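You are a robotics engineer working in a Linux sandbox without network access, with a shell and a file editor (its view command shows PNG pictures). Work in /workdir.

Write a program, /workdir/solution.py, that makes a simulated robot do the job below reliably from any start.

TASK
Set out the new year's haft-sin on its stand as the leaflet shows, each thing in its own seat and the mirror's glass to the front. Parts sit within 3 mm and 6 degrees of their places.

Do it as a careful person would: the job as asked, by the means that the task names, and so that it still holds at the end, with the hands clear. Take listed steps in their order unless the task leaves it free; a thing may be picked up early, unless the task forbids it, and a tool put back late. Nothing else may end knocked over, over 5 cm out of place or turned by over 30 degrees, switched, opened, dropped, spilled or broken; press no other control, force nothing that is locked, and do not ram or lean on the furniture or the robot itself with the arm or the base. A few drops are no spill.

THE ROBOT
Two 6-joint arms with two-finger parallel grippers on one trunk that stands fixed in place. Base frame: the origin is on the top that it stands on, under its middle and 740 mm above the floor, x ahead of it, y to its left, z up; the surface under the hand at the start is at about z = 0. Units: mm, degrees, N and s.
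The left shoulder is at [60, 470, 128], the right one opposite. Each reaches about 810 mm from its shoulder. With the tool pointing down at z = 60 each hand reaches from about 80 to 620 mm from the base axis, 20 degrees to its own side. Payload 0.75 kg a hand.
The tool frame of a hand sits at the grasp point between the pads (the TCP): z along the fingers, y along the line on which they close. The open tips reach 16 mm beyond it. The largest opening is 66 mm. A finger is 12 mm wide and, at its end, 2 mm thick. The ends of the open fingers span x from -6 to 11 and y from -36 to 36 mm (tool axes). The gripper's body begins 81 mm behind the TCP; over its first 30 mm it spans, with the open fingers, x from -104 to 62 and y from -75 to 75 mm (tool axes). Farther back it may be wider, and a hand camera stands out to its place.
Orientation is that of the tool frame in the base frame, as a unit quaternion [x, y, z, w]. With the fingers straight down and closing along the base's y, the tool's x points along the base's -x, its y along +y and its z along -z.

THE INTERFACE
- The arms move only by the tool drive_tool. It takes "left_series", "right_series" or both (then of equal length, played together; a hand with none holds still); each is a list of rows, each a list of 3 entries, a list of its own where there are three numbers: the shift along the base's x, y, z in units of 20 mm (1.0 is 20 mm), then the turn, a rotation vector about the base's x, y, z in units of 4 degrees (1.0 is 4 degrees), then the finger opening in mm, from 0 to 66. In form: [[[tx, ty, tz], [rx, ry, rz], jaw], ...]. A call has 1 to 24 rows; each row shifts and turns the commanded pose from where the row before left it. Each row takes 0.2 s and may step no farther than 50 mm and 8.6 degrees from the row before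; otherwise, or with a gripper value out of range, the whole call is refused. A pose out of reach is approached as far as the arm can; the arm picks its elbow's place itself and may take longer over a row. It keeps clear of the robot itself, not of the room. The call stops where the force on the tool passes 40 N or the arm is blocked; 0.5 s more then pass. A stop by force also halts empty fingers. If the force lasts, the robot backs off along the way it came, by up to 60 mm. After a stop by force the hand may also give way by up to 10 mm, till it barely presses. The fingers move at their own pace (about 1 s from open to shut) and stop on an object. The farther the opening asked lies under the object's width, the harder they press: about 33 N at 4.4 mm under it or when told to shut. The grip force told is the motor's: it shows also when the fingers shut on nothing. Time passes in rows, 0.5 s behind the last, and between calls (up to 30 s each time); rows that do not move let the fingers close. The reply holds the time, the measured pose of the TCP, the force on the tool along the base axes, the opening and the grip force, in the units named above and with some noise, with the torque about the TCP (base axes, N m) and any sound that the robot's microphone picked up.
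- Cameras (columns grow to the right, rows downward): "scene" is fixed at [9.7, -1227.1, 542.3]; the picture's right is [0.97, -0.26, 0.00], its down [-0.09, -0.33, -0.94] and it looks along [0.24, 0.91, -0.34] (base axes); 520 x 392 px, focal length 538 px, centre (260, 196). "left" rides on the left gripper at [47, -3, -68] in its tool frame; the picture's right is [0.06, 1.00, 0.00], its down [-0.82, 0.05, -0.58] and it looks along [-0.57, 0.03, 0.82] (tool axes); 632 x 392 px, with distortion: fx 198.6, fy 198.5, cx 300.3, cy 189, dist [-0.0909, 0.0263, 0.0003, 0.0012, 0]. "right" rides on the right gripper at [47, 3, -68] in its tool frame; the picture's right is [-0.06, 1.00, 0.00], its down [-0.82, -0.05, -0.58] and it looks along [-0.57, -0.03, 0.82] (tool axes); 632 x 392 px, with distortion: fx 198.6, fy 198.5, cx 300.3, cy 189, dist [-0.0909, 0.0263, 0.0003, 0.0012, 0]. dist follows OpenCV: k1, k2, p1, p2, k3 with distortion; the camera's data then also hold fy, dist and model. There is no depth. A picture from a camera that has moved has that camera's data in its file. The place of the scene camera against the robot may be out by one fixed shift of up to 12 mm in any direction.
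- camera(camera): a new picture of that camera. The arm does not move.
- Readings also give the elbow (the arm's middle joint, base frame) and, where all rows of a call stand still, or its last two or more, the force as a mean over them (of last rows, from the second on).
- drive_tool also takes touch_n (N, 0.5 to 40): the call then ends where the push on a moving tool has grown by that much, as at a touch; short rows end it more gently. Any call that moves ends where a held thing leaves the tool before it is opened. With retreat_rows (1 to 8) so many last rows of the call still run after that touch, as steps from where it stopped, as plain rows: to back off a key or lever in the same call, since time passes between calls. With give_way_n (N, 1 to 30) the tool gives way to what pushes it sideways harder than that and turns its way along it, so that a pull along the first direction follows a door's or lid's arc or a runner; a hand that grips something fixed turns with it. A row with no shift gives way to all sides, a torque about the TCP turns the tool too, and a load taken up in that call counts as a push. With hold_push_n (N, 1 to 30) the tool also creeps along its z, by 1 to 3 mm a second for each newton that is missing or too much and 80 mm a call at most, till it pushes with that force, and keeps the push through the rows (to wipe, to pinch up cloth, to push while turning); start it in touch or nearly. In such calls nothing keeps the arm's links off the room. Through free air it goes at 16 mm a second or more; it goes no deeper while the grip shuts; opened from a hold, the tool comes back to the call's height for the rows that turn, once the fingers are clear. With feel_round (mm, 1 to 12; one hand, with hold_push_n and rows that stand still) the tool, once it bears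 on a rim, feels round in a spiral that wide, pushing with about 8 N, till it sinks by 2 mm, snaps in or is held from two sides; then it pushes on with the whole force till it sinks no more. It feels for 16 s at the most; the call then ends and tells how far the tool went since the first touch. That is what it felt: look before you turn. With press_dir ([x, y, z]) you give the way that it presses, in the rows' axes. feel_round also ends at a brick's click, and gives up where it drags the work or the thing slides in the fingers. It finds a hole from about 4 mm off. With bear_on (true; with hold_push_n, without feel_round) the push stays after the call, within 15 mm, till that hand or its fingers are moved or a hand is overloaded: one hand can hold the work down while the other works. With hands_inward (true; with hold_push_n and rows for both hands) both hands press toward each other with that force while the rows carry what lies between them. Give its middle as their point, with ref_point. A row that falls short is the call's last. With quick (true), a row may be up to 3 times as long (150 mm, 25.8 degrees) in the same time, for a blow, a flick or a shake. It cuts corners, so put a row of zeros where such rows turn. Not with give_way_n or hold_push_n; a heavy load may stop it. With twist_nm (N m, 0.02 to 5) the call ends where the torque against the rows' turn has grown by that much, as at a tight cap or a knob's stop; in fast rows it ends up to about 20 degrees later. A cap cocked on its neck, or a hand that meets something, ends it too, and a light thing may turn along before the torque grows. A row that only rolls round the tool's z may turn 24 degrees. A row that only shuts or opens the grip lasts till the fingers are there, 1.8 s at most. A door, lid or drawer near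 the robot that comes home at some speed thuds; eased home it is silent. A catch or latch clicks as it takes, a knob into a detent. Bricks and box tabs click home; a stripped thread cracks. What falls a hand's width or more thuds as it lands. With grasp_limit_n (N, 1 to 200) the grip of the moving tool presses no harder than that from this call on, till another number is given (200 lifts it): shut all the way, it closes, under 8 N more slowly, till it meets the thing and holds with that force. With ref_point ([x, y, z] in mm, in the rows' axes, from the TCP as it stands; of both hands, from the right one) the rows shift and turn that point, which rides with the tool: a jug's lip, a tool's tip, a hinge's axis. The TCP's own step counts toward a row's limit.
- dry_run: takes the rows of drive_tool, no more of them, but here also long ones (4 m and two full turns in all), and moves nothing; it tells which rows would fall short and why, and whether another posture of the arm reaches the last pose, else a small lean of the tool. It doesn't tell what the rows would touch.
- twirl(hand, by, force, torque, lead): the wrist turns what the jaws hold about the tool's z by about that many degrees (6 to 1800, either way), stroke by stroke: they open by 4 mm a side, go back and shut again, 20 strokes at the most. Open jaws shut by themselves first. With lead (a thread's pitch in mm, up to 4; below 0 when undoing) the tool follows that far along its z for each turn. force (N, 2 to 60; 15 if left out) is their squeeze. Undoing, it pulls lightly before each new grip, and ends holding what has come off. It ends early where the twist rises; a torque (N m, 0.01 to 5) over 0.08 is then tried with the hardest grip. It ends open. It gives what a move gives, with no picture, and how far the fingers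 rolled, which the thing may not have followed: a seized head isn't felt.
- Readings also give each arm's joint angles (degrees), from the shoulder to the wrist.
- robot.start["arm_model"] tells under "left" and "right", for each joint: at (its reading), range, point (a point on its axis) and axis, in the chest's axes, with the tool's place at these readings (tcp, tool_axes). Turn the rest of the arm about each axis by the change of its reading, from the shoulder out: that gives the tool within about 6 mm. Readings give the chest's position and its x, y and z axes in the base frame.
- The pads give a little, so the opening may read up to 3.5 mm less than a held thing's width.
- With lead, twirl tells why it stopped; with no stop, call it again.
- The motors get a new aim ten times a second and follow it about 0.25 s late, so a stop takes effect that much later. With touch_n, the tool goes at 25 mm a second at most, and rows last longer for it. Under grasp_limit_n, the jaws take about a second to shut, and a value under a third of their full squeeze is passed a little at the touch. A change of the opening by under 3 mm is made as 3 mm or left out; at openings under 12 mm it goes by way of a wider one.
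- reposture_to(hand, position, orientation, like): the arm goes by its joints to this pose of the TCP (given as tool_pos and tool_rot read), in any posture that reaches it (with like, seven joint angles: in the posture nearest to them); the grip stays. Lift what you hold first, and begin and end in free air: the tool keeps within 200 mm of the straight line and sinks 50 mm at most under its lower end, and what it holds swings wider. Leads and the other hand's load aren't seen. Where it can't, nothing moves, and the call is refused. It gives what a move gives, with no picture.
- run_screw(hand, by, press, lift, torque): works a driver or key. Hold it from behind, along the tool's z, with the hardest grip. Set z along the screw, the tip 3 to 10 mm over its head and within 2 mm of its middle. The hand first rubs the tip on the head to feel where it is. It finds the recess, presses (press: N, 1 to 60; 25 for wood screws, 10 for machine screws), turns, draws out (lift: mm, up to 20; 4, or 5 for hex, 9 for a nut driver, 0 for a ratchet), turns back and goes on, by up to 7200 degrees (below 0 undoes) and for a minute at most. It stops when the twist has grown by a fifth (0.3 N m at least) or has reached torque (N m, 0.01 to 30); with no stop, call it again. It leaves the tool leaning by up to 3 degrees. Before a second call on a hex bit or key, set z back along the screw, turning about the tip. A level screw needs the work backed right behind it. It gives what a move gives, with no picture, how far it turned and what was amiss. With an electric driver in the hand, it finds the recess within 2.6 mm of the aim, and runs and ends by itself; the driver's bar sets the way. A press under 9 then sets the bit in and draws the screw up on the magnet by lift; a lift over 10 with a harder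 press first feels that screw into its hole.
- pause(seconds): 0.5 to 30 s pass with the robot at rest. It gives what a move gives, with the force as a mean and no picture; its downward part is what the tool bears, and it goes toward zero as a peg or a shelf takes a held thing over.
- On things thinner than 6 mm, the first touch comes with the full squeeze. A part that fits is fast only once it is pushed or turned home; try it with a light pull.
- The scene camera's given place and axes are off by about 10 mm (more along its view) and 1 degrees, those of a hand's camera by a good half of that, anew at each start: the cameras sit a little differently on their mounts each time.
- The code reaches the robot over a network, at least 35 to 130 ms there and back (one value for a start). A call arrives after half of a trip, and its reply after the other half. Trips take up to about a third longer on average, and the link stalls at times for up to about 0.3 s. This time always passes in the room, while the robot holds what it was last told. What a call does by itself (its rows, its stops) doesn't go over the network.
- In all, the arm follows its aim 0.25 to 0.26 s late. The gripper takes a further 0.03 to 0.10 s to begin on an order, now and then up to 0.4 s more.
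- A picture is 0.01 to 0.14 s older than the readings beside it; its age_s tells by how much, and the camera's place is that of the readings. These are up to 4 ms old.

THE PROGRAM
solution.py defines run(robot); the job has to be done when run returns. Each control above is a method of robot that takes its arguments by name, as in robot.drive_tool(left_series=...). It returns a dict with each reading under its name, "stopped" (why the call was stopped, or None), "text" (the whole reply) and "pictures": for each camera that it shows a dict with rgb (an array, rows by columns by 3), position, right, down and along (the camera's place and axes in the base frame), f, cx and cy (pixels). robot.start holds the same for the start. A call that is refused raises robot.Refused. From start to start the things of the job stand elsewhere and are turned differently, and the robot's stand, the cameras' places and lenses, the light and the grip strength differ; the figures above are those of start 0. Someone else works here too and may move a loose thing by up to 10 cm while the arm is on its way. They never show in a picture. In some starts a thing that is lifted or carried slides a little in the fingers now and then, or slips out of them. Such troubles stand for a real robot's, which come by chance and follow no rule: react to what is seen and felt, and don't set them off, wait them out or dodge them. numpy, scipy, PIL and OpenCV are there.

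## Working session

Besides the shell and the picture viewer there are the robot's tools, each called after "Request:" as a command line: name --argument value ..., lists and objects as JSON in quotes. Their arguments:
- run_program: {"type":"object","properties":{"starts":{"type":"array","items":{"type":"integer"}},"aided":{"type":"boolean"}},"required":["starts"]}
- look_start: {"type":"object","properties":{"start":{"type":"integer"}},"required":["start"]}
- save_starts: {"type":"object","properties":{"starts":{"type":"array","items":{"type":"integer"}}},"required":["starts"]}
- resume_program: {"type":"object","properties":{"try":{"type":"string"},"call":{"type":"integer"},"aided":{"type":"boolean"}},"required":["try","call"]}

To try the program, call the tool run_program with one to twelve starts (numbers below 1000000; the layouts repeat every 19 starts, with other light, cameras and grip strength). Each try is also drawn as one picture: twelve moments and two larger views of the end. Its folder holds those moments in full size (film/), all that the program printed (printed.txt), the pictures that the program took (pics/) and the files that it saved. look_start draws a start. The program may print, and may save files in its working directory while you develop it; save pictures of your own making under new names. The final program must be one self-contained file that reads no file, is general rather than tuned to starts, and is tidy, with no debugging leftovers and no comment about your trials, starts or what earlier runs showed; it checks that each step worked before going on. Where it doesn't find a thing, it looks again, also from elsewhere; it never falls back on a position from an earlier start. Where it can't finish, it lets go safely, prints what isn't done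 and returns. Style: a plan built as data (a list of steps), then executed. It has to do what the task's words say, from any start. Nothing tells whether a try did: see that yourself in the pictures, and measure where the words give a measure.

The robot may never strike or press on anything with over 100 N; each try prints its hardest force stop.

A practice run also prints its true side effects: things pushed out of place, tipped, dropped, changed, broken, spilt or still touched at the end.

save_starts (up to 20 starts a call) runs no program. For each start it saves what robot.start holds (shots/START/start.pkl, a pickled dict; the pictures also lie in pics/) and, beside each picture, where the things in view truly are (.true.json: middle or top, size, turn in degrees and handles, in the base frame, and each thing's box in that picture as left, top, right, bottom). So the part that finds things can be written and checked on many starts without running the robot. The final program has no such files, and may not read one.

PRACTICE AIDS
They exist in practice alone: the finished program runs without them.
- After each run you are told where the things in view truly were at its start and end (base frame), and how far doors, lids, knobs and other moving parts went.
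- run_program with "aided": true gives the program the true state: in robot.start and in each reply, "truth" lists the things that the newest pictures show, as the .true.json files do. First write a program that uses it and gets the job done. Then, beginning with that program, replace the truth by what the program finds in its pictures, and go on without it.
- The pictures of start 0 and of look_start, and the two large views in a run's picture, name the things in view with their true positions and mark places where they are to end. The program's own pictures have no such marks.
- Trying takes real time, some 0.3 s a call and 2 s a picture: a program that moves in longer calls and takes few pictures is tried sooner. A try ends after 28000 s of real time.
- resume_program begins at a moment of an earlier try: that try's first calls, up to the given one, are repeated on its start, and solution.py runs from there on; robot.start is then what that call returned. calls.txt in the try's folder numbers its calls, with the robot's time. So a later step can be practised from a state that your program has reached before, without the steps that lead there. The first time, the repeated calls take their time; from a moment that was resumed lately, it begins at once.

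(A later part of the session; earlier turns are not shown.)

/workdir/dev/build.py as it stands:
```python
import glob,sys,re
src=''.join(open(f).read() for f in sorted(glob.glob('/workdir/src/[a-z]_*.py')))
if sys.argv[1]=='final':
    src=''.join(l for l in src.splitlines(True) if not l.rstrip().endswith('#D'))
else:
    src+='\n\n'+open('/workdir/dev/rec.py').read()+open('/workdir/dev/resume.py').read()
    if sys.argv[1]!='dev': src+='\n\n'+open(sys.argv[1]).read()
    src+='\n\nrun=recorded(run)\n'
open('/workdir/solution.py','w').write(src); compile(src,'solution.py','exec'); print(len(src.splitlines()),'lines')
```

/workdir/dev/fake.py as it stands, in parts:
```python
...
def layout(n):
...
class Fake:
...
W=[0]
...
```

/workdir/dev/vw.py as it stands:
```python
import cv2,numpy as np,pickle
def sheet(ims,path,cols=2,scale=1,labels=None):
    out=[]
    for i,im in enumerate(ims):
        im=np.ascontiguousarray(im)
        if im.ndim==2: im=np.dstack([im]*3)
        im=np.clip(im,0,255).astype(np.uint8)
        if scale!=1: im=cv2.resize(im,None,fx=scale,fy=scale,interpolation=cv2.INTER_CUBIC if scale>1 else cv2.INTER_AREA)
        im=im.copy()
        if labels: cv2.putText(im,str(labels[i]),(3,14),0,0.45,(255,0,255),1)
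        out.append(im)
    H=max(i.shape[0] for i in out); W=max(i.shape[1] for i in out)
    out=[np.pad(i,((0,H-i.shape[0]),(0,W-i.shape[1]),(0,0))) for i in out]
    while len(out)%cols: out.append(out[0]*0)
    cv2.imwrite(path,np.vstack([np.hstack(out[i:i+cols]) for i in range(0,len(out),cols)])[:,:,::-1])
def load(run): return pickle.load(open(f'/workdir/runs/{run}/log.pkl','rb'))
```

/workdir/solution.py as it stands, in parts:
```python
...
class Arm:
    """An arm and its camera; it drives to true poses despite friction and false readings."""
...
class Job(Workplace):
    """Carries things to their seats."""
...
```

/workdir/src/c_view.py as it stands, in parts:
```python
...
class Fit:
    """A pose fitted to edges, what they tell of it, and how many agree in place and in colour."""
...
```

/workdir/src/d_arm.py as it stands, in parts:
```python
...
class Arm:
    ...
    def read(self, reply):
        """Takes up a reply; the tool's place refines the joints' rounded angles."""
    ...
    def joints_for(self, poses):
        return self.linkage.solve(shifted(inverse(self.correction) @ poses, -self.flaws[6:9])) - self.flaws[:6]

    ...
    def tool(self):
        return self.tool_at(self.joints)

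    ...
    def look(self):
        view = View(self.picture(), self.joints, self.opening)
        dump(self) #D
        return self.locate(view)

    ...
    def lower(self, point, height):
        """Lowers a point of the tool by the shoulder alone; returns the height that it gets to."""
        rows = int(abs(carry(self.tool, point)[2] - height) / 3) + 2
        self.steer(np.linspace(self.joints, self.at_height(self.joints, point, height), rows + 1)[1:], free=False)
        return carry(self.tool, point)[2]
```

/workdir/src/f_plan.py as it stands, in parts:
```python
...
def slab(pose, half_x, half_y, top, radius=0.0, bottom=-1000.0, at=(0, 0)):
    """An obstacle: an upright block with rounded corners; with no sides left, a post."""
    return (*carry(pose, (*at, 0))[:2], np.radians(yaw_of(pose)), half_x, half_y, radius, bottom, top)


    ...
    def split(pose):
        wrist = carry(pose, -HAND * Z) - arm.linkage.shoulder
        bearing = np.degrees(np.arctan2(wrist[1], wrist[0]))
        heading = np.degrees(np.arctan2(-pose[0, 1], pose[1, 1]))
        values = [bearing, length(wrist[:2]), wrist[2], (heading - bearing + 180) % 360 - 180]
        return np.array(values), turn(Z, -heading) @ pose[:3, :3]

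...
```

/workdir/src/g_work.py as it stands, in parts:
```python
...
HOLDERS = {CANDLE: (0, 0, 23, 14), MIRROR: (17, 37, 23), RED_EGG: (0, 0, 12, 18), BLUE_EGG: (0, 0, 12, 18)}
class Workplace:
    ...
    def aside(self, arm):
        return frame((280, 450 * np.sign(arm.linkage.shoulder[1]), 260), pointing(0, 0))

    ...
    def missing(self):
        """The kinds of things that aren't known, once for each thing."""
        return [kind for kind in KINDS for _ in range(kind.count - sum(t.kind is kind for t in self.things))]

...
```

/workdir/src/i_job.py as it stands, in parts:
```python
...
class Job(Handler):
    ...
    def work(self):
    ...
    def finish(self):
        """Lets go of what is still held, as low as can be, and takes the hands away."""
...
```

```bash
cd /workdir && cat src/i_job.py; cat dev/rec.py dev/resume.py dev/steps.py dev/fake.py
```

```text
# ------------------------------------------------------------------- the job

@dataclass(eq=False)
class Step:
    """One thing to set out, on the stand or in what an earlier step has set there."""
    name: str
    kind: Kind
    place: tuple      # of its foot
    depth: float      # how far that is under the seat's rim
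    snug: bool = True
    base: str = None


def in_board(name, kind, x, y):
    return Step(name, kind, (x, y, BOARD_TOP - SEAT_DEPTH), SEAT_DEPTH)


PLAN = [
    Step("left candlestick", STICK, (BACK_ROW, STICK_Y, STEP_TOP - SEAT_DEPTH), SEAT_DEPTH),
    Step("right candlestick", STICK, (BACK_ROW, -STICK_Y, STEP_TOP - SEAT_DEPTH), SEAT_DEPTH),
    Step("left candle", CANDLE, (0, 0, 51.5), 15, base="left candlestick"),
    Step("right candle", CANDLE, (0, 0, 51.5), 15, base="right candlestick"),
    Step("mirror", MIRROR, (BACK_ROW, 0, STEP_TOP - 13.5), 13.5),
    in_board("oleaster bowl", OLEASTER_BOWL, MIDDLE_ROW, -76),
    in_board("sprout bowl", SPROUT_BOWL, MIDDLE_ROW, 0),
    in_board("pudding bowl", PUDDING_BOWL, MIDDLE_ROW, 76),
    Step("blue egg", BLUE_EGG, (0, -CUP_Y, 29), 10.5, snug=False),
    Step("red egg", RED_EGG, (0, CUP_Y, 29), 10.5, snug=False),
    in_board("purple bowl", PURPLE_BOWL, FRONT_ROW, -114),
    in_board("coin bowl", COIN_BOWL, FRONT_ROW, -38),
    in_board("yellow bowl", YELLOW_BOWL, FRONT_ROW, 38),
    in_board("sumac bowl", SUMAC_BOWL, FRONT_ROW, 114),
    Step("garlic", GARLIC, (0, 0, 11.5), 22.7, snug=False, base="purple bowl"),
    Step("apple", APPLE, (0, 0, 11.5), 22.7, snug=False, base="yellow bowl"),
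]
STEPS = {step.name: step for step in PLAN}

ATTEMPTS = 7                      # to move one thing, each with a new grip
RELAY = ((70, 180), (-130, 131))  # where one arm may set a thing down for the other
RELAY_COST = 7.0
HELD_UP = (CANDLE, MIRROR)        # these stand only in a holder or a seat


class Job(Handler):
    """Works through the plan, and gets over what goes wrong."""

    def __init__(self, robot):
        super().__init__(robot)
        self.done = {}     # the things that sit in their seats, by the names of the steps
        self.shunned = []  # (thing, arm, grip) that came to nothing

    def seat(self, step):
        base = self.done.get(step.base)
        origin = base.pose if base else self.seat(STEPS[step.base]).pose if step.base else self.stand
        return Seat(upright(origin @ frame(step.place)), step.depth, step.snug, base)

    def thing_for(self, step):
        """The nearest thing of a step's kind that isn't set out yet."""
        if step.kind in self.missing():
            self.search_table()
        loose = [t for t in self.things if t.kind is step.kind and t not in self.done.values()]
        place = self.seat(step).pose[:3, 3]
        return min(loose, key=lambda thing: length(thing.place - place), default=None)

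    def free_spots(self, thing):
        """The roomiest places between the arms where a thing can be set down."""
        if thing.kind in HELD_UP:
            return []
        places = grid(*RELAY, 22)
        room = clearance(places[:, None] + Z * 10, thing.kind.radius, self.clutter(thing)[1:])
        order = np.argsort(abs(places[:, 1]) / 10 - room.clip(0, 40))[:5]
        return [Seat(frame(places[number])) for number in order if room[number] > 6]

    def choose(self, thing, seat, direct):
        """(arm, grip, where to) for the best way to bring a thing to, or toward, its seat."""
        grip, price = grips(thing.kind)

        def costs(where):
            return {arm: self.stances_at(arm, thing, where, grip)[1] for arm in self.arms}

        take, give = costs(Seat(settled(thing))), costs(seat)
        for failed, arm, held in self.shunned:
            take[arm] += 5 * (failed is thing) * (length(offset(grip, held)[:, 3:], axis=1) < 12)
        ways = [(price + take[arm] + give[arm], arm, seat) for arm in self.arms if direct]
        if all(cost.min() > RELAY_COST for cost, _, _ in ways):
            for spot in self.free_spots(thing):
                stop = costs(spot)
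                rest = RELAY_COST + min((price + stop[arm] + give[arm]).min() for arm in self.arms)
                ways += [(price + take[arm] + stop[arm] + rest, arm, spot) for arm in self.arms]
        ways = [way for way in ways if np.isfinite(way[0].min())]
        if not ways:
            raise Trouble(f"neither hand has room for the {thing.kind.name}")
        cost, arm, target = min(ways, key=lambda way: way[0].min())
        note('choose',thing.kind.name,arm.side,cost.min(),'direct',target is seat,'lean',angle_between(grip[cost.argmin()][:3,2],-Z),target.pose[:3,3]) #D
        return arm, grip[cost.argmin()], target

    def move(self, step, thing, direct):
        """Moves a thing once, with one grip; tells whether it has then arrived."""
        seat = self.seat(step)
        arm, grip, target = self.choose(thing, seat, direct)
        try:
            self.pick(arm, thing, grip)
            watchers = self.put(arm, target)
        except Trouble:
            self.shunned += [(thing, arm, grip)] * (thing not in self.lost and arm.opening > 3)
            raise
        if target is not seat:
            return not direct
        if not self.check(watchers, thing, seat):
            raise Trouble(f"the {thing.kind.name} doesn't sit right")
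        self.done[step.name] = thing
        return True

    def set_back(self, arm):
        """Sets the load down where it came from or on a free spot; at worst it is let go low over one."""
        thing = arm.load
        seats = [Seat(thing.home, 15, True) if thing.kind in HELD_UP else Seat(thing.home)] + self.free_spots(thing)
        for seat in seats:
            with suppress(NoWay):
                self.put(arm, seat)
                return
        raise Trouble(f"there is no place to set the {thing.kind.name} down")

    def recover(self):
        """Frees both hands after a Trouble, and looks for what has been lost."""
        for arm in self.arms:
            if arm.load and arm.opening < arm.load.kind.width - 7:
                self.lost.append(arm.load)
                arm.load = None
            if not arm.load and arm.jaw == 0:
                arm.set_jaw(arm.opening + 12)
            if clearance(*body_balls(arm, arm.joints[None], arm.opening), self.obstacles(arm)) < 12:
                arm.glide(shifted(arm.tool, Z * 35), pace=6, free=False)
            if arm.load:
                self.set_back(arm)
        while self.lost:
            self.find_again(self.lost.pop())

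    def perform(self, step, direct=True):
        """Brings a step's thing to its seat, or else only to a free spot; tells whether that worked."""
        note('STEP',step.name,direct) #D
        troubled = False
        for _ in range(ATTEMPTS):
            try:
                if troubled:
                    self.recover()
                troubled, thing = False, self.thing_for(step)
                if thing is None:
                    break
                if self.move(step, thing, direct):
                    return True
            except Trouble as trouble:
                note('TROUBLE',trouble) #D
                print(f"{step.name}: {trouble}")
                troubled = True
        with suppress(Trouble):
            self.recover()
        return False

    def behind_stand(self, step):
        """Whether the candles and the mirror, once set out, would bar the way to a step's thing."""
        places = [carry(inverse(self.stand), t.place) for t in self.things if t.kind is step.kind]
        return step.kind not in (STICK, *HELD_UP) and any(x > 108 and abs(y) < 190 for x, y, _ in places)

    def review(self):
        """Looks at all that is set out once more, and strikes off what doesn't sit."""
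        note('STEP','review') #D
        views = [self.look_by_stand(arm) for arm in self.visit(carry(self.stand, Z * 40), (220, 260), 2)]
        for name, thing in list(self.done.items()):
            seat, pose = self.seat(STEPS[name]), thing.pose
            if not self.sits(views, thing, seat):
                thing.pose = pose
                if not self.check([], thing, seat):
                    note('STRUCK',name) #D
                    del self.done[name]

    def work(self):
        self.survey()
        for step in filter(self.behind_stand, PLAN):
            self.perform(step, direct=False)
        for last_round in (False, True):
            for step in PLAN:
                if any(arm.load for arm in self.arms):
                    raise Trouble("a hand can't be freed")
                if step.name not in self.done and (step.base is None or step.base in self.done):
                    self.perform(step)
            if not last_round:
                self.review()

    def finish(self):
        """Lets go of what is still held, as low as can be, and takes the hands away."""
        for arm in self.arms:
            with suppress(Trouble):
                if arm.load:
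                    with suppress(Trouble):
                        arm.send([shifted(arm.command, -Z * arm.load.place[2])], touch_n=6)
                    self.let_go(arm)
        for arm in self.arms * 2:
            with suppress(Trouble):
                self.park(arm)


def run(robot):
    job = Job(robot)
    try:
        job.work()
    except Trouble as trouble:
        print(f"Giving up: {trouble}")
    job.finish()
    left = [step.name for step in PLAN if step.name not in job.done]
    print("Not done: " + ", ".join(left) if left else "The haft-sin is set out.")
import pickle,traceback,time
np.set_printoptions(precision=2,suppress=True,linewidth=200)
class Rec:
    now=0; calls=0; truth=None
    def __init__(s,r):
        s._r=r; s.start=r.start; s.Refused=r.Refused; s.f=open('log.pkl','wb'); pickle.dump(r.start,s.f); Rec.truth=r.start.get('truth')
    def __getattr__(s,name):
        def call(**kw):
            o=getattr(s._r,name)(**kw); Rec.now=o.get('t',Rec.now); Rec.calls+=1; Rec.last=o
            if 'truth' in o: Rec.truth=o['truth']
            e=dict(o); e['pictures']={k:{a:b for a,b in p.items() if a!='rgb'} for k,p in o.get('pictures',{}).items()}
            pickle.dump((name,kw,e),s.f); s.f.flush(); return o
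        return call
def note(*a):
    with open('dbg.txt','a') as f: print('%d/%.0f'%(Rec.calls,Rec.now),*[('%.2f'%x if isinstance(x,(float,np.floating)) else x) for x in a],file=f)
def recorded(run):
    def wrapped(robot):
        try: run(Rec(robot))
        except Exception: note(traceback.format_exc()); raise
        note('end cpu',time.process_time())
    return wrapped
def truth(kind,pose):
    T=Rec.truth
    if isinstance(T,dict): T=T.get('things')
    if not T: return ''
    key={'red egg':'red wooden','blue egg':'blue wooden','candle':'red candle'}.get(kind.name,kind.name)
    c=[t for t in T if key in t['name'] and 'holder' not in t['name']]
    if not c: return 'T-'
    t=min(c,key=lambda t:length(np.array(t['centre'][:2])-pose[:2,3]))
    return 'T %g,%g,%g t%g'%(*t['centre'][:2],t['foot_top_z'][0],t['tilt'])
def dump(arm):
    J=Rec.job
    with open('state.pkl','ab') as f: pickle.dump((Rec.calls,dict(stand=J.stand,holders=J.holders,homes=[t.home for t in J.things],things=[(t.kind.name,t.pose) for t in J.things],done={k:J.things.index(t) for k,t in getattr(J,'done',{}).items() if t in J.things},arms=[dict(joints=a.joints,opening=a.opening,flaws=a.flaws,correction=a.correction,adrift=a.adrift,sag=a.sag,grip=a.grip,first_grip=a.first_grip,load=J.things.index(a.load) if a.load else None) for a in J.arms])),f)
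def resumed(robot,run,call):
    """the job as it stood at a picture of an earlier try"""
    f=open(f'/workdir/runs/{run}/state.pkl','rb')
    while True:
        k,S=pickle.load(f)
        if k==call: break
    f=open(f'/workdir/runs/{run}/log.pkl','rb'); start=pickle.load(f); L=[pickle.load(f) for _ in range(call)]
    J=Job.__new__(Job); J.arms=[]; Rec.job=J
    J.stand=S['stand']; J.surveyed=True
    J.things=[Thing(next(k for k in KINDS if k.name==n),p) for n,p in S['things']]; J.done={k:J.things[i] for k,i in S['done'].items()}
    for side,d in zip(('left','right'),S['arms']):
        a=Arm.__new__(Arm); a.robot,a.side=robot,side; m=start['arm_model'][side]
        a.linkage=Linkage(np.add(start['chest position'],m['point'][1]),np.sign(m['axis'][0][2])); a.sag=np.zeros(6); a.jaw=OPEN; first=True
        for n,kw,o in L:
            if n=='pause' and first: a.read(o); q0=a.joints
            if n=='camera' and kw['camera']==side and first: a.mount=inverse(a.linkage.forward(q0))@camera_pose(o['pictures'][side]); first=False
            if n=='reposture_to' and kw['hand']==side: a.command=frame(kw['position'],Rotation.from_quat(kw['orientation']).as_matrix())
            if n=='drive_tool' and side+'_series' in kw:
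                for t,r,a.jaw in kw[side+'_series']: a.command=nudged(a.command,np.r_[np.array(t)*20,np.array(r)*4])
                if o['stopped']: a.read(o); a.command=a.linkage.forward(a.joints)
        a.__dict__.update(d); a.load=None if d['load'] is None else J.things[d['load']]; J.arms.append(a)
    return J
"""steps.py RUN...: one line a step: seconds, picks, aims, line-ups, lowerings, verdicts"""
import sys,re,glob
for pat in sys.argv[1:]:
  for d in sorted(glob.glob('/workdir/runs/'+pat+'*')):
    t=open(d+'/dbg.txt').read(); parts=re.split(r'(?m)^(?=\d+/\d+ STEP)',t)[1:]; print('==',d[14:])
    for p in parts:
        ts=re.findall(r'(?m)^\d+/(\d+)',p); n=lambda w:len(re.findall(' '+w+' ',p))
        ch=re.findall(r'choose .*?(left|right) (\S+) direct.*?lean (\d+)',p)
        ck=re.findall(r'check (\S+) (\d+) (\S+) \[([^\]]*)\] \[([^\]]*)\] ?(.*)',p)
        f=lambda s:','.join('%.1f'%float(x) for x in s.split())
        print(p.split('\n')[0].split('STEP ')[1][:9].ljust(9),p.split('/')[0],'%ds'%(int(ts[-1])-int(ts[0])),'+'.join(c[0][0]+c[2] for c in ch),'a%d l%d d%d'%(n('aim'),n('line'),n('down')),*['%s %s [%s] %s'%(c[0],c[2],f(c[4]),c[5]) for c in ck[-1:]],*re.findall(r'FAILED (.{,60})',p))
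"""kinematic dry run of the planner over the layouts"""
import sys,time,json,glob; sys.path.insert(0,'/workdir/dev')
import lib
from lib import *
KEY={'red egg':'red wooden','blue egg':'blue wooden','candle':'red candle'}
def layout(n):
    T={}
    for f in glob.glob(f'/workdir/shots/{n}/pics/*.true.json'):
        for t in json.load(open(f))['things']: T[(t['name'],*t['centre'][:2])]=t
    T=list(T.values())
    try: T=json.load(open('/workdir/dev/layouts.json'))[str(n)]
    except Exception: pass
    things=[Thing(k,frame((*t['centre'][:2],max(t['foot_top_z'][0],0)))) for t in T for k in KINDS if KEY.get(k.name,k.name) in t['name'] and 'holder' not in t['name']]
    y0=[t.place[1]+285 for t in things if t.kind is MIRROR][0]
    return things,level_pose(336,y0,0)
class Fake:
    def __init__(s,n):
        s.start=pickle.load(open(f'/workdir/shots/{n}/start.pkl','rb')); s.rows=0
    def pause(s,**k): return s.start
    def camera(s,camera): return s.start
def send(self,commands,jaw=None,still=2,**o):
    self.jaw=self.jaw if jaw is None else min(jaw,OPEN); self.opening=self.jaw if self.jaw else (self.load.kind.width if self.load else W[0])
    self.robot.rows+=len(commands)+still+3
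def steer(self,path,still=2,free=True):
    path=np.atleast_2d(path); self.joints=path[-1]; send(self,path)
W=[0]
Arm.send=send; Arm.steer=steer; Arm.look=lambda s: type('V',(),dict(tool=s.tool))()
def watch(s,v,t,*a,**k): W[0]=t.kind.width; return True
def watch_load(s,arm,v,*a): arm.load.pose=arm.tool@arm.grip; return True
Job.watch=watch; Job.watch_load=watch_load; Job.drift=lambda s,v:np.eye(4); Job.check=lambda *a:True; Job.unhidden=lambda *a:None; Job.press_home=lambda s,arm,w,seat,st,here:(arm.lower(arm.grip[:3,3],here[2,3]+st.drop),True)[1]
lib.measure=lambda looks,kind,guess,*a,**k:Fit(guess,None,100,1.)
lib.truth=lambda *a:''
log=[]
lib.note=lambda *a:log.append(a)
for n in map(int,sys.argv[2:]):
    t0=time.time(); R=Fake(n); J=Job(R); J.things,J.stand=layout(n); J.surveyed=True; out=[]
    for arm in J.arms: arm.joints=arm.joints_for(J.aside(arm))
    for st in PLAN:
        log.clear()
        if not [t for t in J.things if t.kind is st.kind and t not in J.done.values()] or (st.base and st.base not in J.done): out.append('-'); continue
        err=''
        try: J.perform(st)
        except Trouble as e:
            err=' !!'+str(e); t=min([t for t in J.things if t.kind is st.kind and t not in J.done.values()],key=lambda t:length(t.place-J.seat(st)[:3,3])); t.pose=J.seat(st); J.done[st.name]=t
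            for arm in J.arms: arm.load=None; arm.joints=arm.joints_for(J.aside(arm))
        ch=[l for l in log if l[0]=='choose']; sp=min([l[2] for l in log if l[0]=='  route']+[9])
        out.append(st.name[:7]+':'+'>'.join('%s%.0f/%.0f'%(l[2][0],l[3],l[8]) for l in ch)+(' sp%.0f'%sp if sp<-.5 else '')+err)
        if sys.argv[1] in st.name:
            for l in log: print(*[("%.2f"%x if isinstance(x,(float,np.floating)) else x) for x in l])
    print(n,'y0',J.stand[1,3],'%.0fs cpu, %d s sim |'%(time.time()-t0,R.rows*.2),'  '.join(out),flush=True)
```

```bash
cd /workdir && cat > dev/steps.py <<'EOF'
"""steps.py RUN...: one line a step: seconds, picks, aims, line-ups, lowerings, verdicts"""
import sys,re,glob
for pat in sys.argv[1:]:
  for d in sorted(glob.glob('/workdir/runs/'+pat+'*')):
    t=open(d+'/dbg.txt').read(); parts=re.split(r'(?m)^(?=\d+/\d+ STEP)',t); print('==',d[14:],*re.findall(r'sightings (.*)',t)[:1],len(re.findall(' found ',parts[0])),'found',*re.findall(r'end cpu.*',t))
    for p in parts[1:]:
        ts=re.findall(r'(?m)^\d+/(\d+)',p); n=lambda w:len(re.findall(' '+w+' ',p))
        ch=re.findall(r'choose .*?(left|right) (\S+) direct.*?lean (\d+)',p)
        ck=re.findall(r'check (\S+) (\d+) (\S+) \[([^\]]*)\] \[([^\]]*)\] ?(.*)',p)
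        f=lambda s:','.join('%.1f'%float(x) for x in s.split())
        print(p.split('\n')[0].split('STEP ')[1][:9].ljust(9),p.split('/')[0],'%ds'%(int(ts[-1])-int(ts[0])),'+'.join(c[0][0]+c[2] for c in ch),'a%d l%d d%d c%d k%d'%(n('aim'),n('line'),n('down'),n('caught'),n('check')),*['%s %s [%s] %s'%(c[0],c[2],f(c[4]),c[5]) for c in ck[-1:]],*re.findall(r'((?:TROUBLE|STRUCK|neighbour) .{,60})',p))
    if 'Traceback' in t: print(t[t.index('Traceback'):][-900:])
EOF
cat dev/lib.py; python dev/build.py dev
```

```text
import glob,pickle,warnings,numpy as np
for f in sorted(glob.glob('/workdir/src/[a-z]_*.py')): exec(compile(open(f).read(),f,'exec'),globals())
from vw import sheet,load
from replay import Player,End
def note(*a):
    if LOUD[0]: print(*[("%.2f"%x if isinstance(x,(float,np.floating)) else x) for x in a])
LOUD=[True]
np.set_printoptions(precision=2,suppress=True,linewidth=200)
def mkview(l):
    v=View(l['pic'],None,l['o'][l['side']+'_opening']); p,R,tp,tR=l['cam']; v.pose=frame(p,R); v.tool=frame(tp,tR); return v
def show(view,items=(),box=None,sc=2,gam=1,free=None):
    im=(255*np.clip(view.tones@inverse(TONES)*.8,0,1)**gam).astype(np.uint8)
    x0,y0,x1,y1=(0,0,*view.size) if box is None else [int(a) for a in box]
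    im=cv2.warpAffine(im,np.array([[sc,0,-x0*sc],[0,sc,-y0*sc]],float),(int((x1-x0)*sc),int((y1-y0)*sc)),flags=cv2.INTER_CUBIC)
    for k,(shape,pose) in enumerate(items):
        P,n,pc=view.outline(shape,pose,view.inside if free is None else free)
        for u in view.project(carry(pose,P)) if len(P) else []:
            a=np.rint((u-[x0,y0])*sc).astype(int)
            if 0<=a[0]<im.shape[1] and 0<=a[1]<im.shape[0]: im[a[1]:a[1]+(2 if sc>1.5 else 1),a[0]:a[0]+(2 if sc>1.5 else 1)]=(0,255,0) if pc[0].colour not in('green','teal') else (255,0,255)
    return im
def around(view,P,half_mm):
    c=view.project(np.array(P,float)); h=half_mm*198/max(20,carry(inverse(view.pose),np.array(P,float))[2]); return [c[0]-h,c[1]-h,c[0]+h,c[1]+h],h
def shapefit(make,par,obs,spread,iters=(4,3,3,2,2,2),fixed=(),psig=3.):
    """obs: dicts with looks, pose; make(par,ob)->shape.  Refines par and the poses together."""
    par=dict(par); keys=[k for k in par if k not in fixed]; p0=dict(par)
    for ob in obs: ob.setdefault('anchor',ob['pose'].copy())
    def dist(view,shape,pose,idx,pts):
        flat=[p for s in shape for p in [s]+s.decals]; H={id(p):px for p,px,_ in view.hulls(shape,pose)}; out=np.zeros(len(pts))
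        for i in np.unique(idx):
            px=H.get(id(flat[i]))
            if px is None: continue
            s=np.roll(px,-1,0)-px; L=length(s,axis=1); g=L>1e-6; n=s[g,::-1]*[1,-1]/L[g,None]
            out[idx==i]=(pts[idx==i]@n.T-(px[g]*n).sum(1)).max(1)
        return out
    for reach in iters:
        Hs=np.eye(len(keys))/psig**2; bs=np.array([(p0[k]-par[k]) for k in keys])/psig**2; errs=[]
        for ob in obs:
            sh=make(par,ob); flat=[p for s in sh for p in [s]+s.decals]; M=[]
            for view,free in ob['looks']:
                P,n,pc=view.outline(sh,ob['pose'],free)
                if not len(P): continue
                px=view.project(carry(ob['pose'],P)); d,st=view.edges(px,n,np.array([p.dark for p in pc]),reach)
                M.append((view,np.array([flat.index(p) for p in pc]),px+n*d[:,None],np.minimum(st/.12,1)))
            ob['sol']=None
            if not M: continue
            f=lambda s,T:np.concatenate([dist(v,s,T,i,p) for v,i,p,w in M])
            e=f(sh,ob['pose']); W=np.concatenate([m[3] for m in M])/(1+(e/(.3*reach))**2)**2; errs.append(e); ob['share']=(abs(e)<.9).mean()
            J=np.stack([(f(sh,nudged(ob['pose'],d*.05))-e)/.05 for d in np.eye(6)],1)
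            Jg=np.stack([(f(make({**par,k:par[k]+.05},ob),ob['pose'])-e)/.05 for k in keys],1)
            Pr=np.diag(1/np.square(ob.get('spread',spread))); Ai=inverse(J.T@(J*W[:,None])+Pr); B=J.T@(Jg*W[:,None]); b=-J.T@(W*e)+Pr@offset(ob['anchor'],ob['pose'])
            Hs+=Jg.T@(Jg*W[:,None])-B.T@Ai@B; bs+=-Jg.T@(W*e)-B.T@Ai@b; ob['sol']=(Ai,B,b)
        dg=np.linalg.solve(Hs,bs)
        for k,x in zip(keys,dg): par[k]+=x
        for ob in obs:
            if ob['sol']: Ai,B,b=ob['sol']; ob['pose']=nudged(ob['pose'],Ai@(b-B@dg))
    e=np.concatenate(errs); sd=np.sqrt(np.diag(inverse(Hs)))
    print('share %.2f med %.2f'%((abs(e)<.9).mean(),np.median(abs(e))),' '.join('%s=%.2f(%.1f)'%(k,par[k],s) for k,s in zip(keys,sd)))
    return par
def readlog(run):
    f=open(f'/workdir/runs/{run}/log.pkl','rb'); start=pickle.load(f); L=[]
    while True:
        try: L.append(pickle.load(f))
        except (EOFError,pickle.UnpicklingError): return start,L
def q6(o,side): return np.array(o[side+'_joint angles'])[[0,1,3,4,5,6]]
def tool_read(o,side): return frame(o[side+'_tool_pos'],Rotation.from_quat(o[side+'_tool_rot']).as_matrix())
import re,copy
class Past:
    """views of a recorded run, located with the calibration that it found"""
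    def __init__(s,run):
        s.P=P=Player(run); s.arms={k:Arm(P,k) for k in ('left','right')}; s.txt=t=open(P.dir+'/dbg.txt').read()
        m=list(re.finditer(r'calibrated \[([^\]]*)\][^\n]*\n *\[\[([^\]]*)\]\s*\[([^\]]*)\]',t))[-1]; n=lambda x:np.array(x.split(),float)
        s.stand=level_pose(*n(m[1])); s.arms['left'].flaws=n(m[2]); s.arms['right'].flaws=n(m[3]); s.states={}
        try:
            f=open(P.dir+'/state.pkl','rb')
            while True: k,v=pickle.load(f); s.states[k]=v
        except (EOFError,FileNotFoundError,pickle.UnpicklingError): pass
    def calls(s,pat): return [int(l.split('/')[0]) for l in s.txt.splitlines() if re.search(pat,l)]
    def view(s,call):
        k=call-1; n,kw,o=s.P.L[k]; assert n=='camera',n; side=kw['camera']; arm=s.arms[side]; p=o['pictures'][side]; p=dict(p,rgb=cv2.imread(p['file'])[:,:,::-1].copy())
        j=k
        while side+'_opening' not in s.P.L[j][2]: j-=1
        v=arm.locate(View(p,arm.linkage.solve(camera_pose(p)@inverse(arm.mount)),s.P.L[j][2][side+'_opening'])); v.arm=arm; v.truth=o.get('truth'); return v
    def close(s,call):
        v=s.view(call); v.pose,v.tool=v.arm.eye(),np.eye(4); return v
def nums(l,k): return np.array(re.findall(r'\[([^\]]*)\]',l)[k].split(),float)
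def crop(v,items,P,half,size=300,**k):
    box,h=around(v,P,half); return show(v,items,box,size/2/h,**k)
def dump(a): pass
def truth(*a): return ''
class Rec: last={'left_finger_force':0,'right_finger_force':0}
def job_at(A,call):
    S=A.states[call]; J=Job.__new__(Job); J.arms=list(A.arms.values()); J.stand=S['stand']; J.surveyed=True
    J.things=[Thing(next(k for k in KINDS if k.name==n),p) for n,p in S['things']]; J.done={k:J.things[i] for k,i in S['done'].items()}
    for a,d in zip(J.arms,S['arms']): a.__dict__.update(d); a.load=None if d['load'] is None else J.things[d['load']]
    return J
1835 lines
```

```bash
cd /workdir && python - <<'EOF'
s=open('dev/fake.py').read()
i=s.index('W=[0]')
s=s[:i]+'''W=[0]
Arm.send=send; Arm.steer=steer; Arm.look=lambda s: type('V',(),dict(tool=s.tool,joints=s.joints))()
Arm.reposture=lambda s,p:setattr(s,'adrift',False)
def watch(s,v,t,*a,**k): W[0]=t.kind.width; return True
def watch_load(s,arm,v,*a): arm.load.pose=arm.tool@arm.grip; return True
Job.watch=watch; Job.watch_neighbours=lambda *a:None; Job.watch_load=watch_load; Job.look_by_stand=lambda s,a:a.look(); Job.check=lambda *a:True; Job.sits=lambda *a:True; Job.unhidden=lambda *a:None
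Job.press_home=lambda s,arm,w,seat,bottom:(arm.lower(arm.grip[:3,3],bottom),True)[1]
Job.search_table=lambda s:None; Job.survey=lambda s:None
lib.measure=lambda looks,kind,guess,*a,**k:Fit(guess,None,100,1.)
lib.truth=lambda *a:''
log=[]
lib.note=lambda *a:log.append(a)
lib.print=lambda *a:None
for n in map(int,sys.argv[2:]):
    t0=time.time(); R=Fake(n); J=Job(R); J.things,J.stand=layout(n); J.surveyed=True; out=[]; log.clear()
    J.holders=[slab(t.pose,*HOLDERS[t.kind]) for t in J.things if t.kind in HOLDERS]
    for arm in J.arms: arm.joints=arm.joints_for(J.aside(arm))
    nm=len(J.missing())
    try: J.work()
    except Trouble as e: print('GIVE UP',e)
    J.finish(); cur=''
    for l in log:
        if l[0]=='STEP': out.append('  '+l[1][:7]+':'); cur=l[1]
        if l[0]=='choose': out.append('%s%.0f/%.0f>'%(l[2][0],l[3],l[7]))
        if l[0]=='TROUBLE': out.append(' !!%s '%l[1])
        if l[0]=='  route' and l[2]<-.5: out.append(' sp%.0f'%l[2])
        if sys.argv[1] in cur: print(*[("%.2f"%x if isinstance(x,(float,np.floating)) else x) for x in l])
    print(n,'y0',J.stand[1,3],'miss',nm,'undone',16-len(J.done),'%.0fs cpu, %d s sim |'%(time.time()-t0,R.rows*.2),''.join(out),flush=True)
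'''
open('dev/fake.py','w').write(s)
EOF
(timeout 550 python dev/fake.py zzz 9 2 4 0 1 3 5 6 7 8 > /tmp/fa.txt 2>&1 &  timeout 550 python dev/fake.py zzz 10 11 12 13 14 15 16 17 18 > /tmp/fb.txt 2>&1; wait); cat /tmp/fa.txt /tmp/fb.txt
```

```text
9 y0 -40.0 miss 0 undone 0 11s cpu, 672 s sim |   sprout :r11/20>  left ca:l0/10>  right c:l8/15>r0/0>  left ca:r8/35>  right c:r0/10>  mirror:r4/20>  oleaste:r1/5>  sprout :r1/15>  pudding:r4/15>  blue eg:l9/0>r2/0>  red egg:l1/0>  purple :r0/5>  coin bo:l3/20>  yellow :l0/5>  sumac b:r2/15>  garlic:r0/0>  apple:l1/10>  review:
2 y0 10.0 miss 0 undone 0 13s cpu, 630 s sim |   blue eg:l15/20>  left ca:l0/5>  right c:l8/0>r1/10>  left ca:l9/40>  right c:r1/15>  mirror:r7/30>  oleaste:r1/5>  sprout :l1/15>  pudding:r7/20>  blue eg:r2/0>  red egg:l3/0>  purple :r0/0>  coin bo:l2/15>  yellow :l0/0>  sumac b:l1/15>  garlic:r0/0>  apple:l0/0>  review:
4 y0 60.0 miss 0 undone 0 12s cpu, 673 s sim |   garlic:l11/15>  left ca:l1/15>  right c:l6/30>  left ca:l6/35>  right c:r2/25>  mirror:r10/40>  oleaste:r1/15>  sprout :l1/10>  pudding:r8/10>l1/15>  blue eg:l6/25>  red egg:l1/0>  purple :r0/0>  coin bo:l2/15>  yellow :l0/0>  sumac b:r8/10>l0/5>  garlic:r0/0>  apple:l0/0>  review:
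0 y0 10.0 miss 1 undone 1 15s cpu, 607 s sim |   left ca:l0/5>  right c:l7/0>r0/5>  left ca:l9/40>  right c:r1/15>  mirror:r7/30>  oleaste:  sprout :l1/15>  pudding:r7/20>  blue eg:l9/0>r2/0>  red egg:l1/0>  purple :r0/0>  coin bo:l1/10>  yellow :l0/0>  sumac b:r5/25>  garlic:r0/0>  apple:l0/0>  review:  oleaste:
1 y0 110.0 miss 1 undone 2 8s cpu, 571 s sim |   blue eg:l10/5>  left ca:l0/0>  right c:  left ca:l4/30>  mirror:r14/50>  oleaste:r1/15>  sprout :l1/10>  pudding:r9/15>l1/10>  blue eg:r2/5>  red egg:l3/0>  purple :r0/5>  coin bo:l1/0>  yellow :l0/0>  sumac b:l2/15>  garlic:r0/5>  apple:l0/0>  review:  right c:
3 y0 10.0 miss 0 undone 0 20s cpu, 640 s sim |   coin bo:l9/15>  left ca:l0/5>  right c:l9/5>r2/20>  left ca:l9/40>  right c:r1/15>  mirror:r7/30>  oleaste:r1/5>  sprout :l2/15>  pudding:r7/20>  blue eg:l9/30>  red egg:l1/0>  purple :r0/0>  coin bo:r1/0>  yellow :l0/0>  sumac b:r5/25>  garlic:r0/0>  apple:l0/0>  review:
5 y0 110.0 miss 0 undone 0 10s cpu, 592 s sim |   left ca:l1/10>  right c:l3/20>  left ca:l4/30>  right c:r4/30>  mirror:r15/50>  oleaste:r2/15>  sprout :l1/10>  pudding:r8/0>l1/15>  blue eg:l4/15>  red egg:l1/0>  purple :r0/5>  coin bo:l1/0>  yellow :l0/0>  sumac b:l0/5>  garlic:r0/5>  apple:l0/0>  review:
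6 y0 60.0 miss 1 undone 1 10s cpu, 574 s sim |   left ca:l3/25>  right c:l6/30>  left ca:l6/35>  right c:r2/25>  mirror:r10/40>  oleaste:r1/15>  sprout :l1/10>  pudding:r9/10>l1/15>  blue eg:l7/25>  red egg:l1/0>  purple :r0/0>  coin bo:l1/0>  yellow :l0/0>  sumac b:l0/5>  garlic:r0/0>  apple:  review:  apple:
7 y0 10.0 miss 0 undone 0 14s cpu, 613 s sim |   left ca:l1/15>  right c:r8/35>  left ca:l9/40>  right c:r1/15>  mirror:r7/30>  oleaste:r1/5>  sprout :l1/15>  pudding:r7/20>  blue eg:l9/0>r2/0>  red egg:l1/0>  purple :r0/0>  coin bo:l2/10>  yellow :l0/0>  sumac b:r5/25>  garlic:r0/0>  apple:l0/0>  review:
8 y0 10.0 miss 1 undone 2 12s cpu, 592 s sim |   left ca:l5/30>  right c:l7/0>r0/5>  left ca:l9/40>  right c:r1/15>  mirror:r7/30>  oleaste:r1/5>  sprout :l1/15>  pudding:r7/20>  blue eg:l9/0>r2/0>  red egg:l1/0>  purple :r0/0>  coin bo:l2/10>  yellow :  sumac b:r5/25>  garlic:r0/0>  review:  yellow :
10 y0 110.0 miss 0 undone 0 10s cpu, 580 s sim |   left ca:l0/5>  right c:l3/20>  left ca:l4/30>  right c:r4/30>  mirror:r16/50>  oleaste:r1/15>  sprout :l1/10>  pudding:r8/0>l1/15>  blue eg:l4/15>  red egg:l1/0>  purple :r0/5>  coin bo:l1/0>  yellow :l0/0>  sumac b:l1/15>  garlic:r0/5>  apple:l0/0>  review:
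11 y0 10.0 miss 0 undone 0 17s cpu, 630 s sim |   blue eg:l11/15>  left ca:l5/30>  right c:l8/0>r1/10>  left ca:l9/40>  right c:r1/15>  mirror:r7/30>  oleaste:r1/5>  sprout :l1/15>  pudding:r7/20>  blue eg:r2/0>  red egg:l1/0>  purple :r0/0>  coin bo:l2/10>  yellow :l0/0>  sumac b:r5/25>  garlic:r0/0>  apple:l0/5>  review:
12 y0 10.0 miss 0 undone 0 22s cpu, 651 s sim |   left ca:l5/30>  right c:l7/0>r0/10>  left ca:l10/40>  right c:r1/15>  mirror:r7/30>  oleaste:r1/5>  sprout :l1/15>  pudding:r7/20>  blue eg:l9/0>r2/0>  red egg:l1/0>  purple :r0/0>  coin bo:l2/20>  yellow :l0/0>  sumac b:r5/25>  garlic:r0/0>  apple:l0/0>  review:
13 y0 10.0 miss 0 undone 0 12s cpu, 662 s sim |   garlic:l11/25>  left ca:l1/15>  right c:l7/5>r0/5>  left ca:l9/40>  right c:r1/15>  mirror:r7/30>  oleaste:r1/5>  sprout :l1/15>  pudding:l6/25>  blue eg:l9/0>r2/5>  red egg:l1/0>  purple :r0/0>  coin bo:l2/10>  yellow :l0/0>  sumac b:r6/25>  garlic:r0/0>  apple:l0/0>  review:
14 y0 10.0 miss 0 undone 0 23s cpu, 651 s sim |   apple:l8/15>  left ca:l0/5>  right c:r7/25>  left ca:l9/40>  right c:r1/15>  mirror:r7/30>  oleaste:r1/5>  sprout :l1/15>  pudding:r7/20>  blue eg:l10/5>r2/0>  red egg:l1/0>  purple :r0/0>  coin bo:l2/10>  yellow :l0/0>  sumac b:r5/25>  garlic:r0/0>  apple:l0/0>  review:
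15 y0 10.0 miss 0 undone 0 28s cpu, 638 s sim |   blue eg:l11/10>  left ca:l0/10>  right c:l8/10>r0/5>  left ca:l9/40>  right c:r1/15>  mirror:r7/30>  oleaste:r1/5>  sprout :l1/15>  pudding:r7/20>  blue eg:r2/5>  red egg:l3/0>  purple :r0/0>  coin bo:l2/15>  yellow :l0/0>  sumac b:r5/25>  garlic:r0/0>  apple:l2/20>  review:
16 y0 10.0 miss 2 undone 2 16s cpu, 527 s sim |   left ca:l1/20>  right c:l8/35>  left ca:l9/40>  right c:r1/15>  mirror:r7/30>  oleaste:  sprout :r1/15>  pudding:r7/20>  blue eg:l9/0>r2/0>  red egg:l1/0>  purple :r0/0>  coin bo:l1/5>  yellow :l0/0>  sumac b:r5/25>  garlic:r0/0>  apple:  review:  oleaste:  apple:
17 y0 10.0 miss 0 undone 0 13s cpu, 618 s sim |   blue eg:l10/15>  left ca:l6/30>  right c:l8/5>r1/10>  left ca:l9/40>  right c:r1/15>  mirror:r7/30>  oleaste:r1/5>  sprout :l1/15>  pudding:r7/20>  blue eg:r2/0>  red egg:l1/0>  purple :r0/0>  coin bo:l2/10>  yellow :l0/0>  sumac b:l3/20>  garlic:r0/0>  apple:l0/0>  review:
18 y0 10.0 miss 0 undone 0 8s cpu, 595 s sim |   blue eg:l10/15>  left ca:l1/15>  right c:r5/30>  left ca:l10/40>  right c:r1/15>  mirror:r7/30>  oleaste:r1/5>  sprout :l1/15>  pudding:r7/20>  blue eg:r2/0>  red egg:l1/0>  purple :r0/0>  coin bo:l2/10>  yellow :l0/0>  sumac b:r5/25>  garlic:r0/0>  apple:l0/0>  review:
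```

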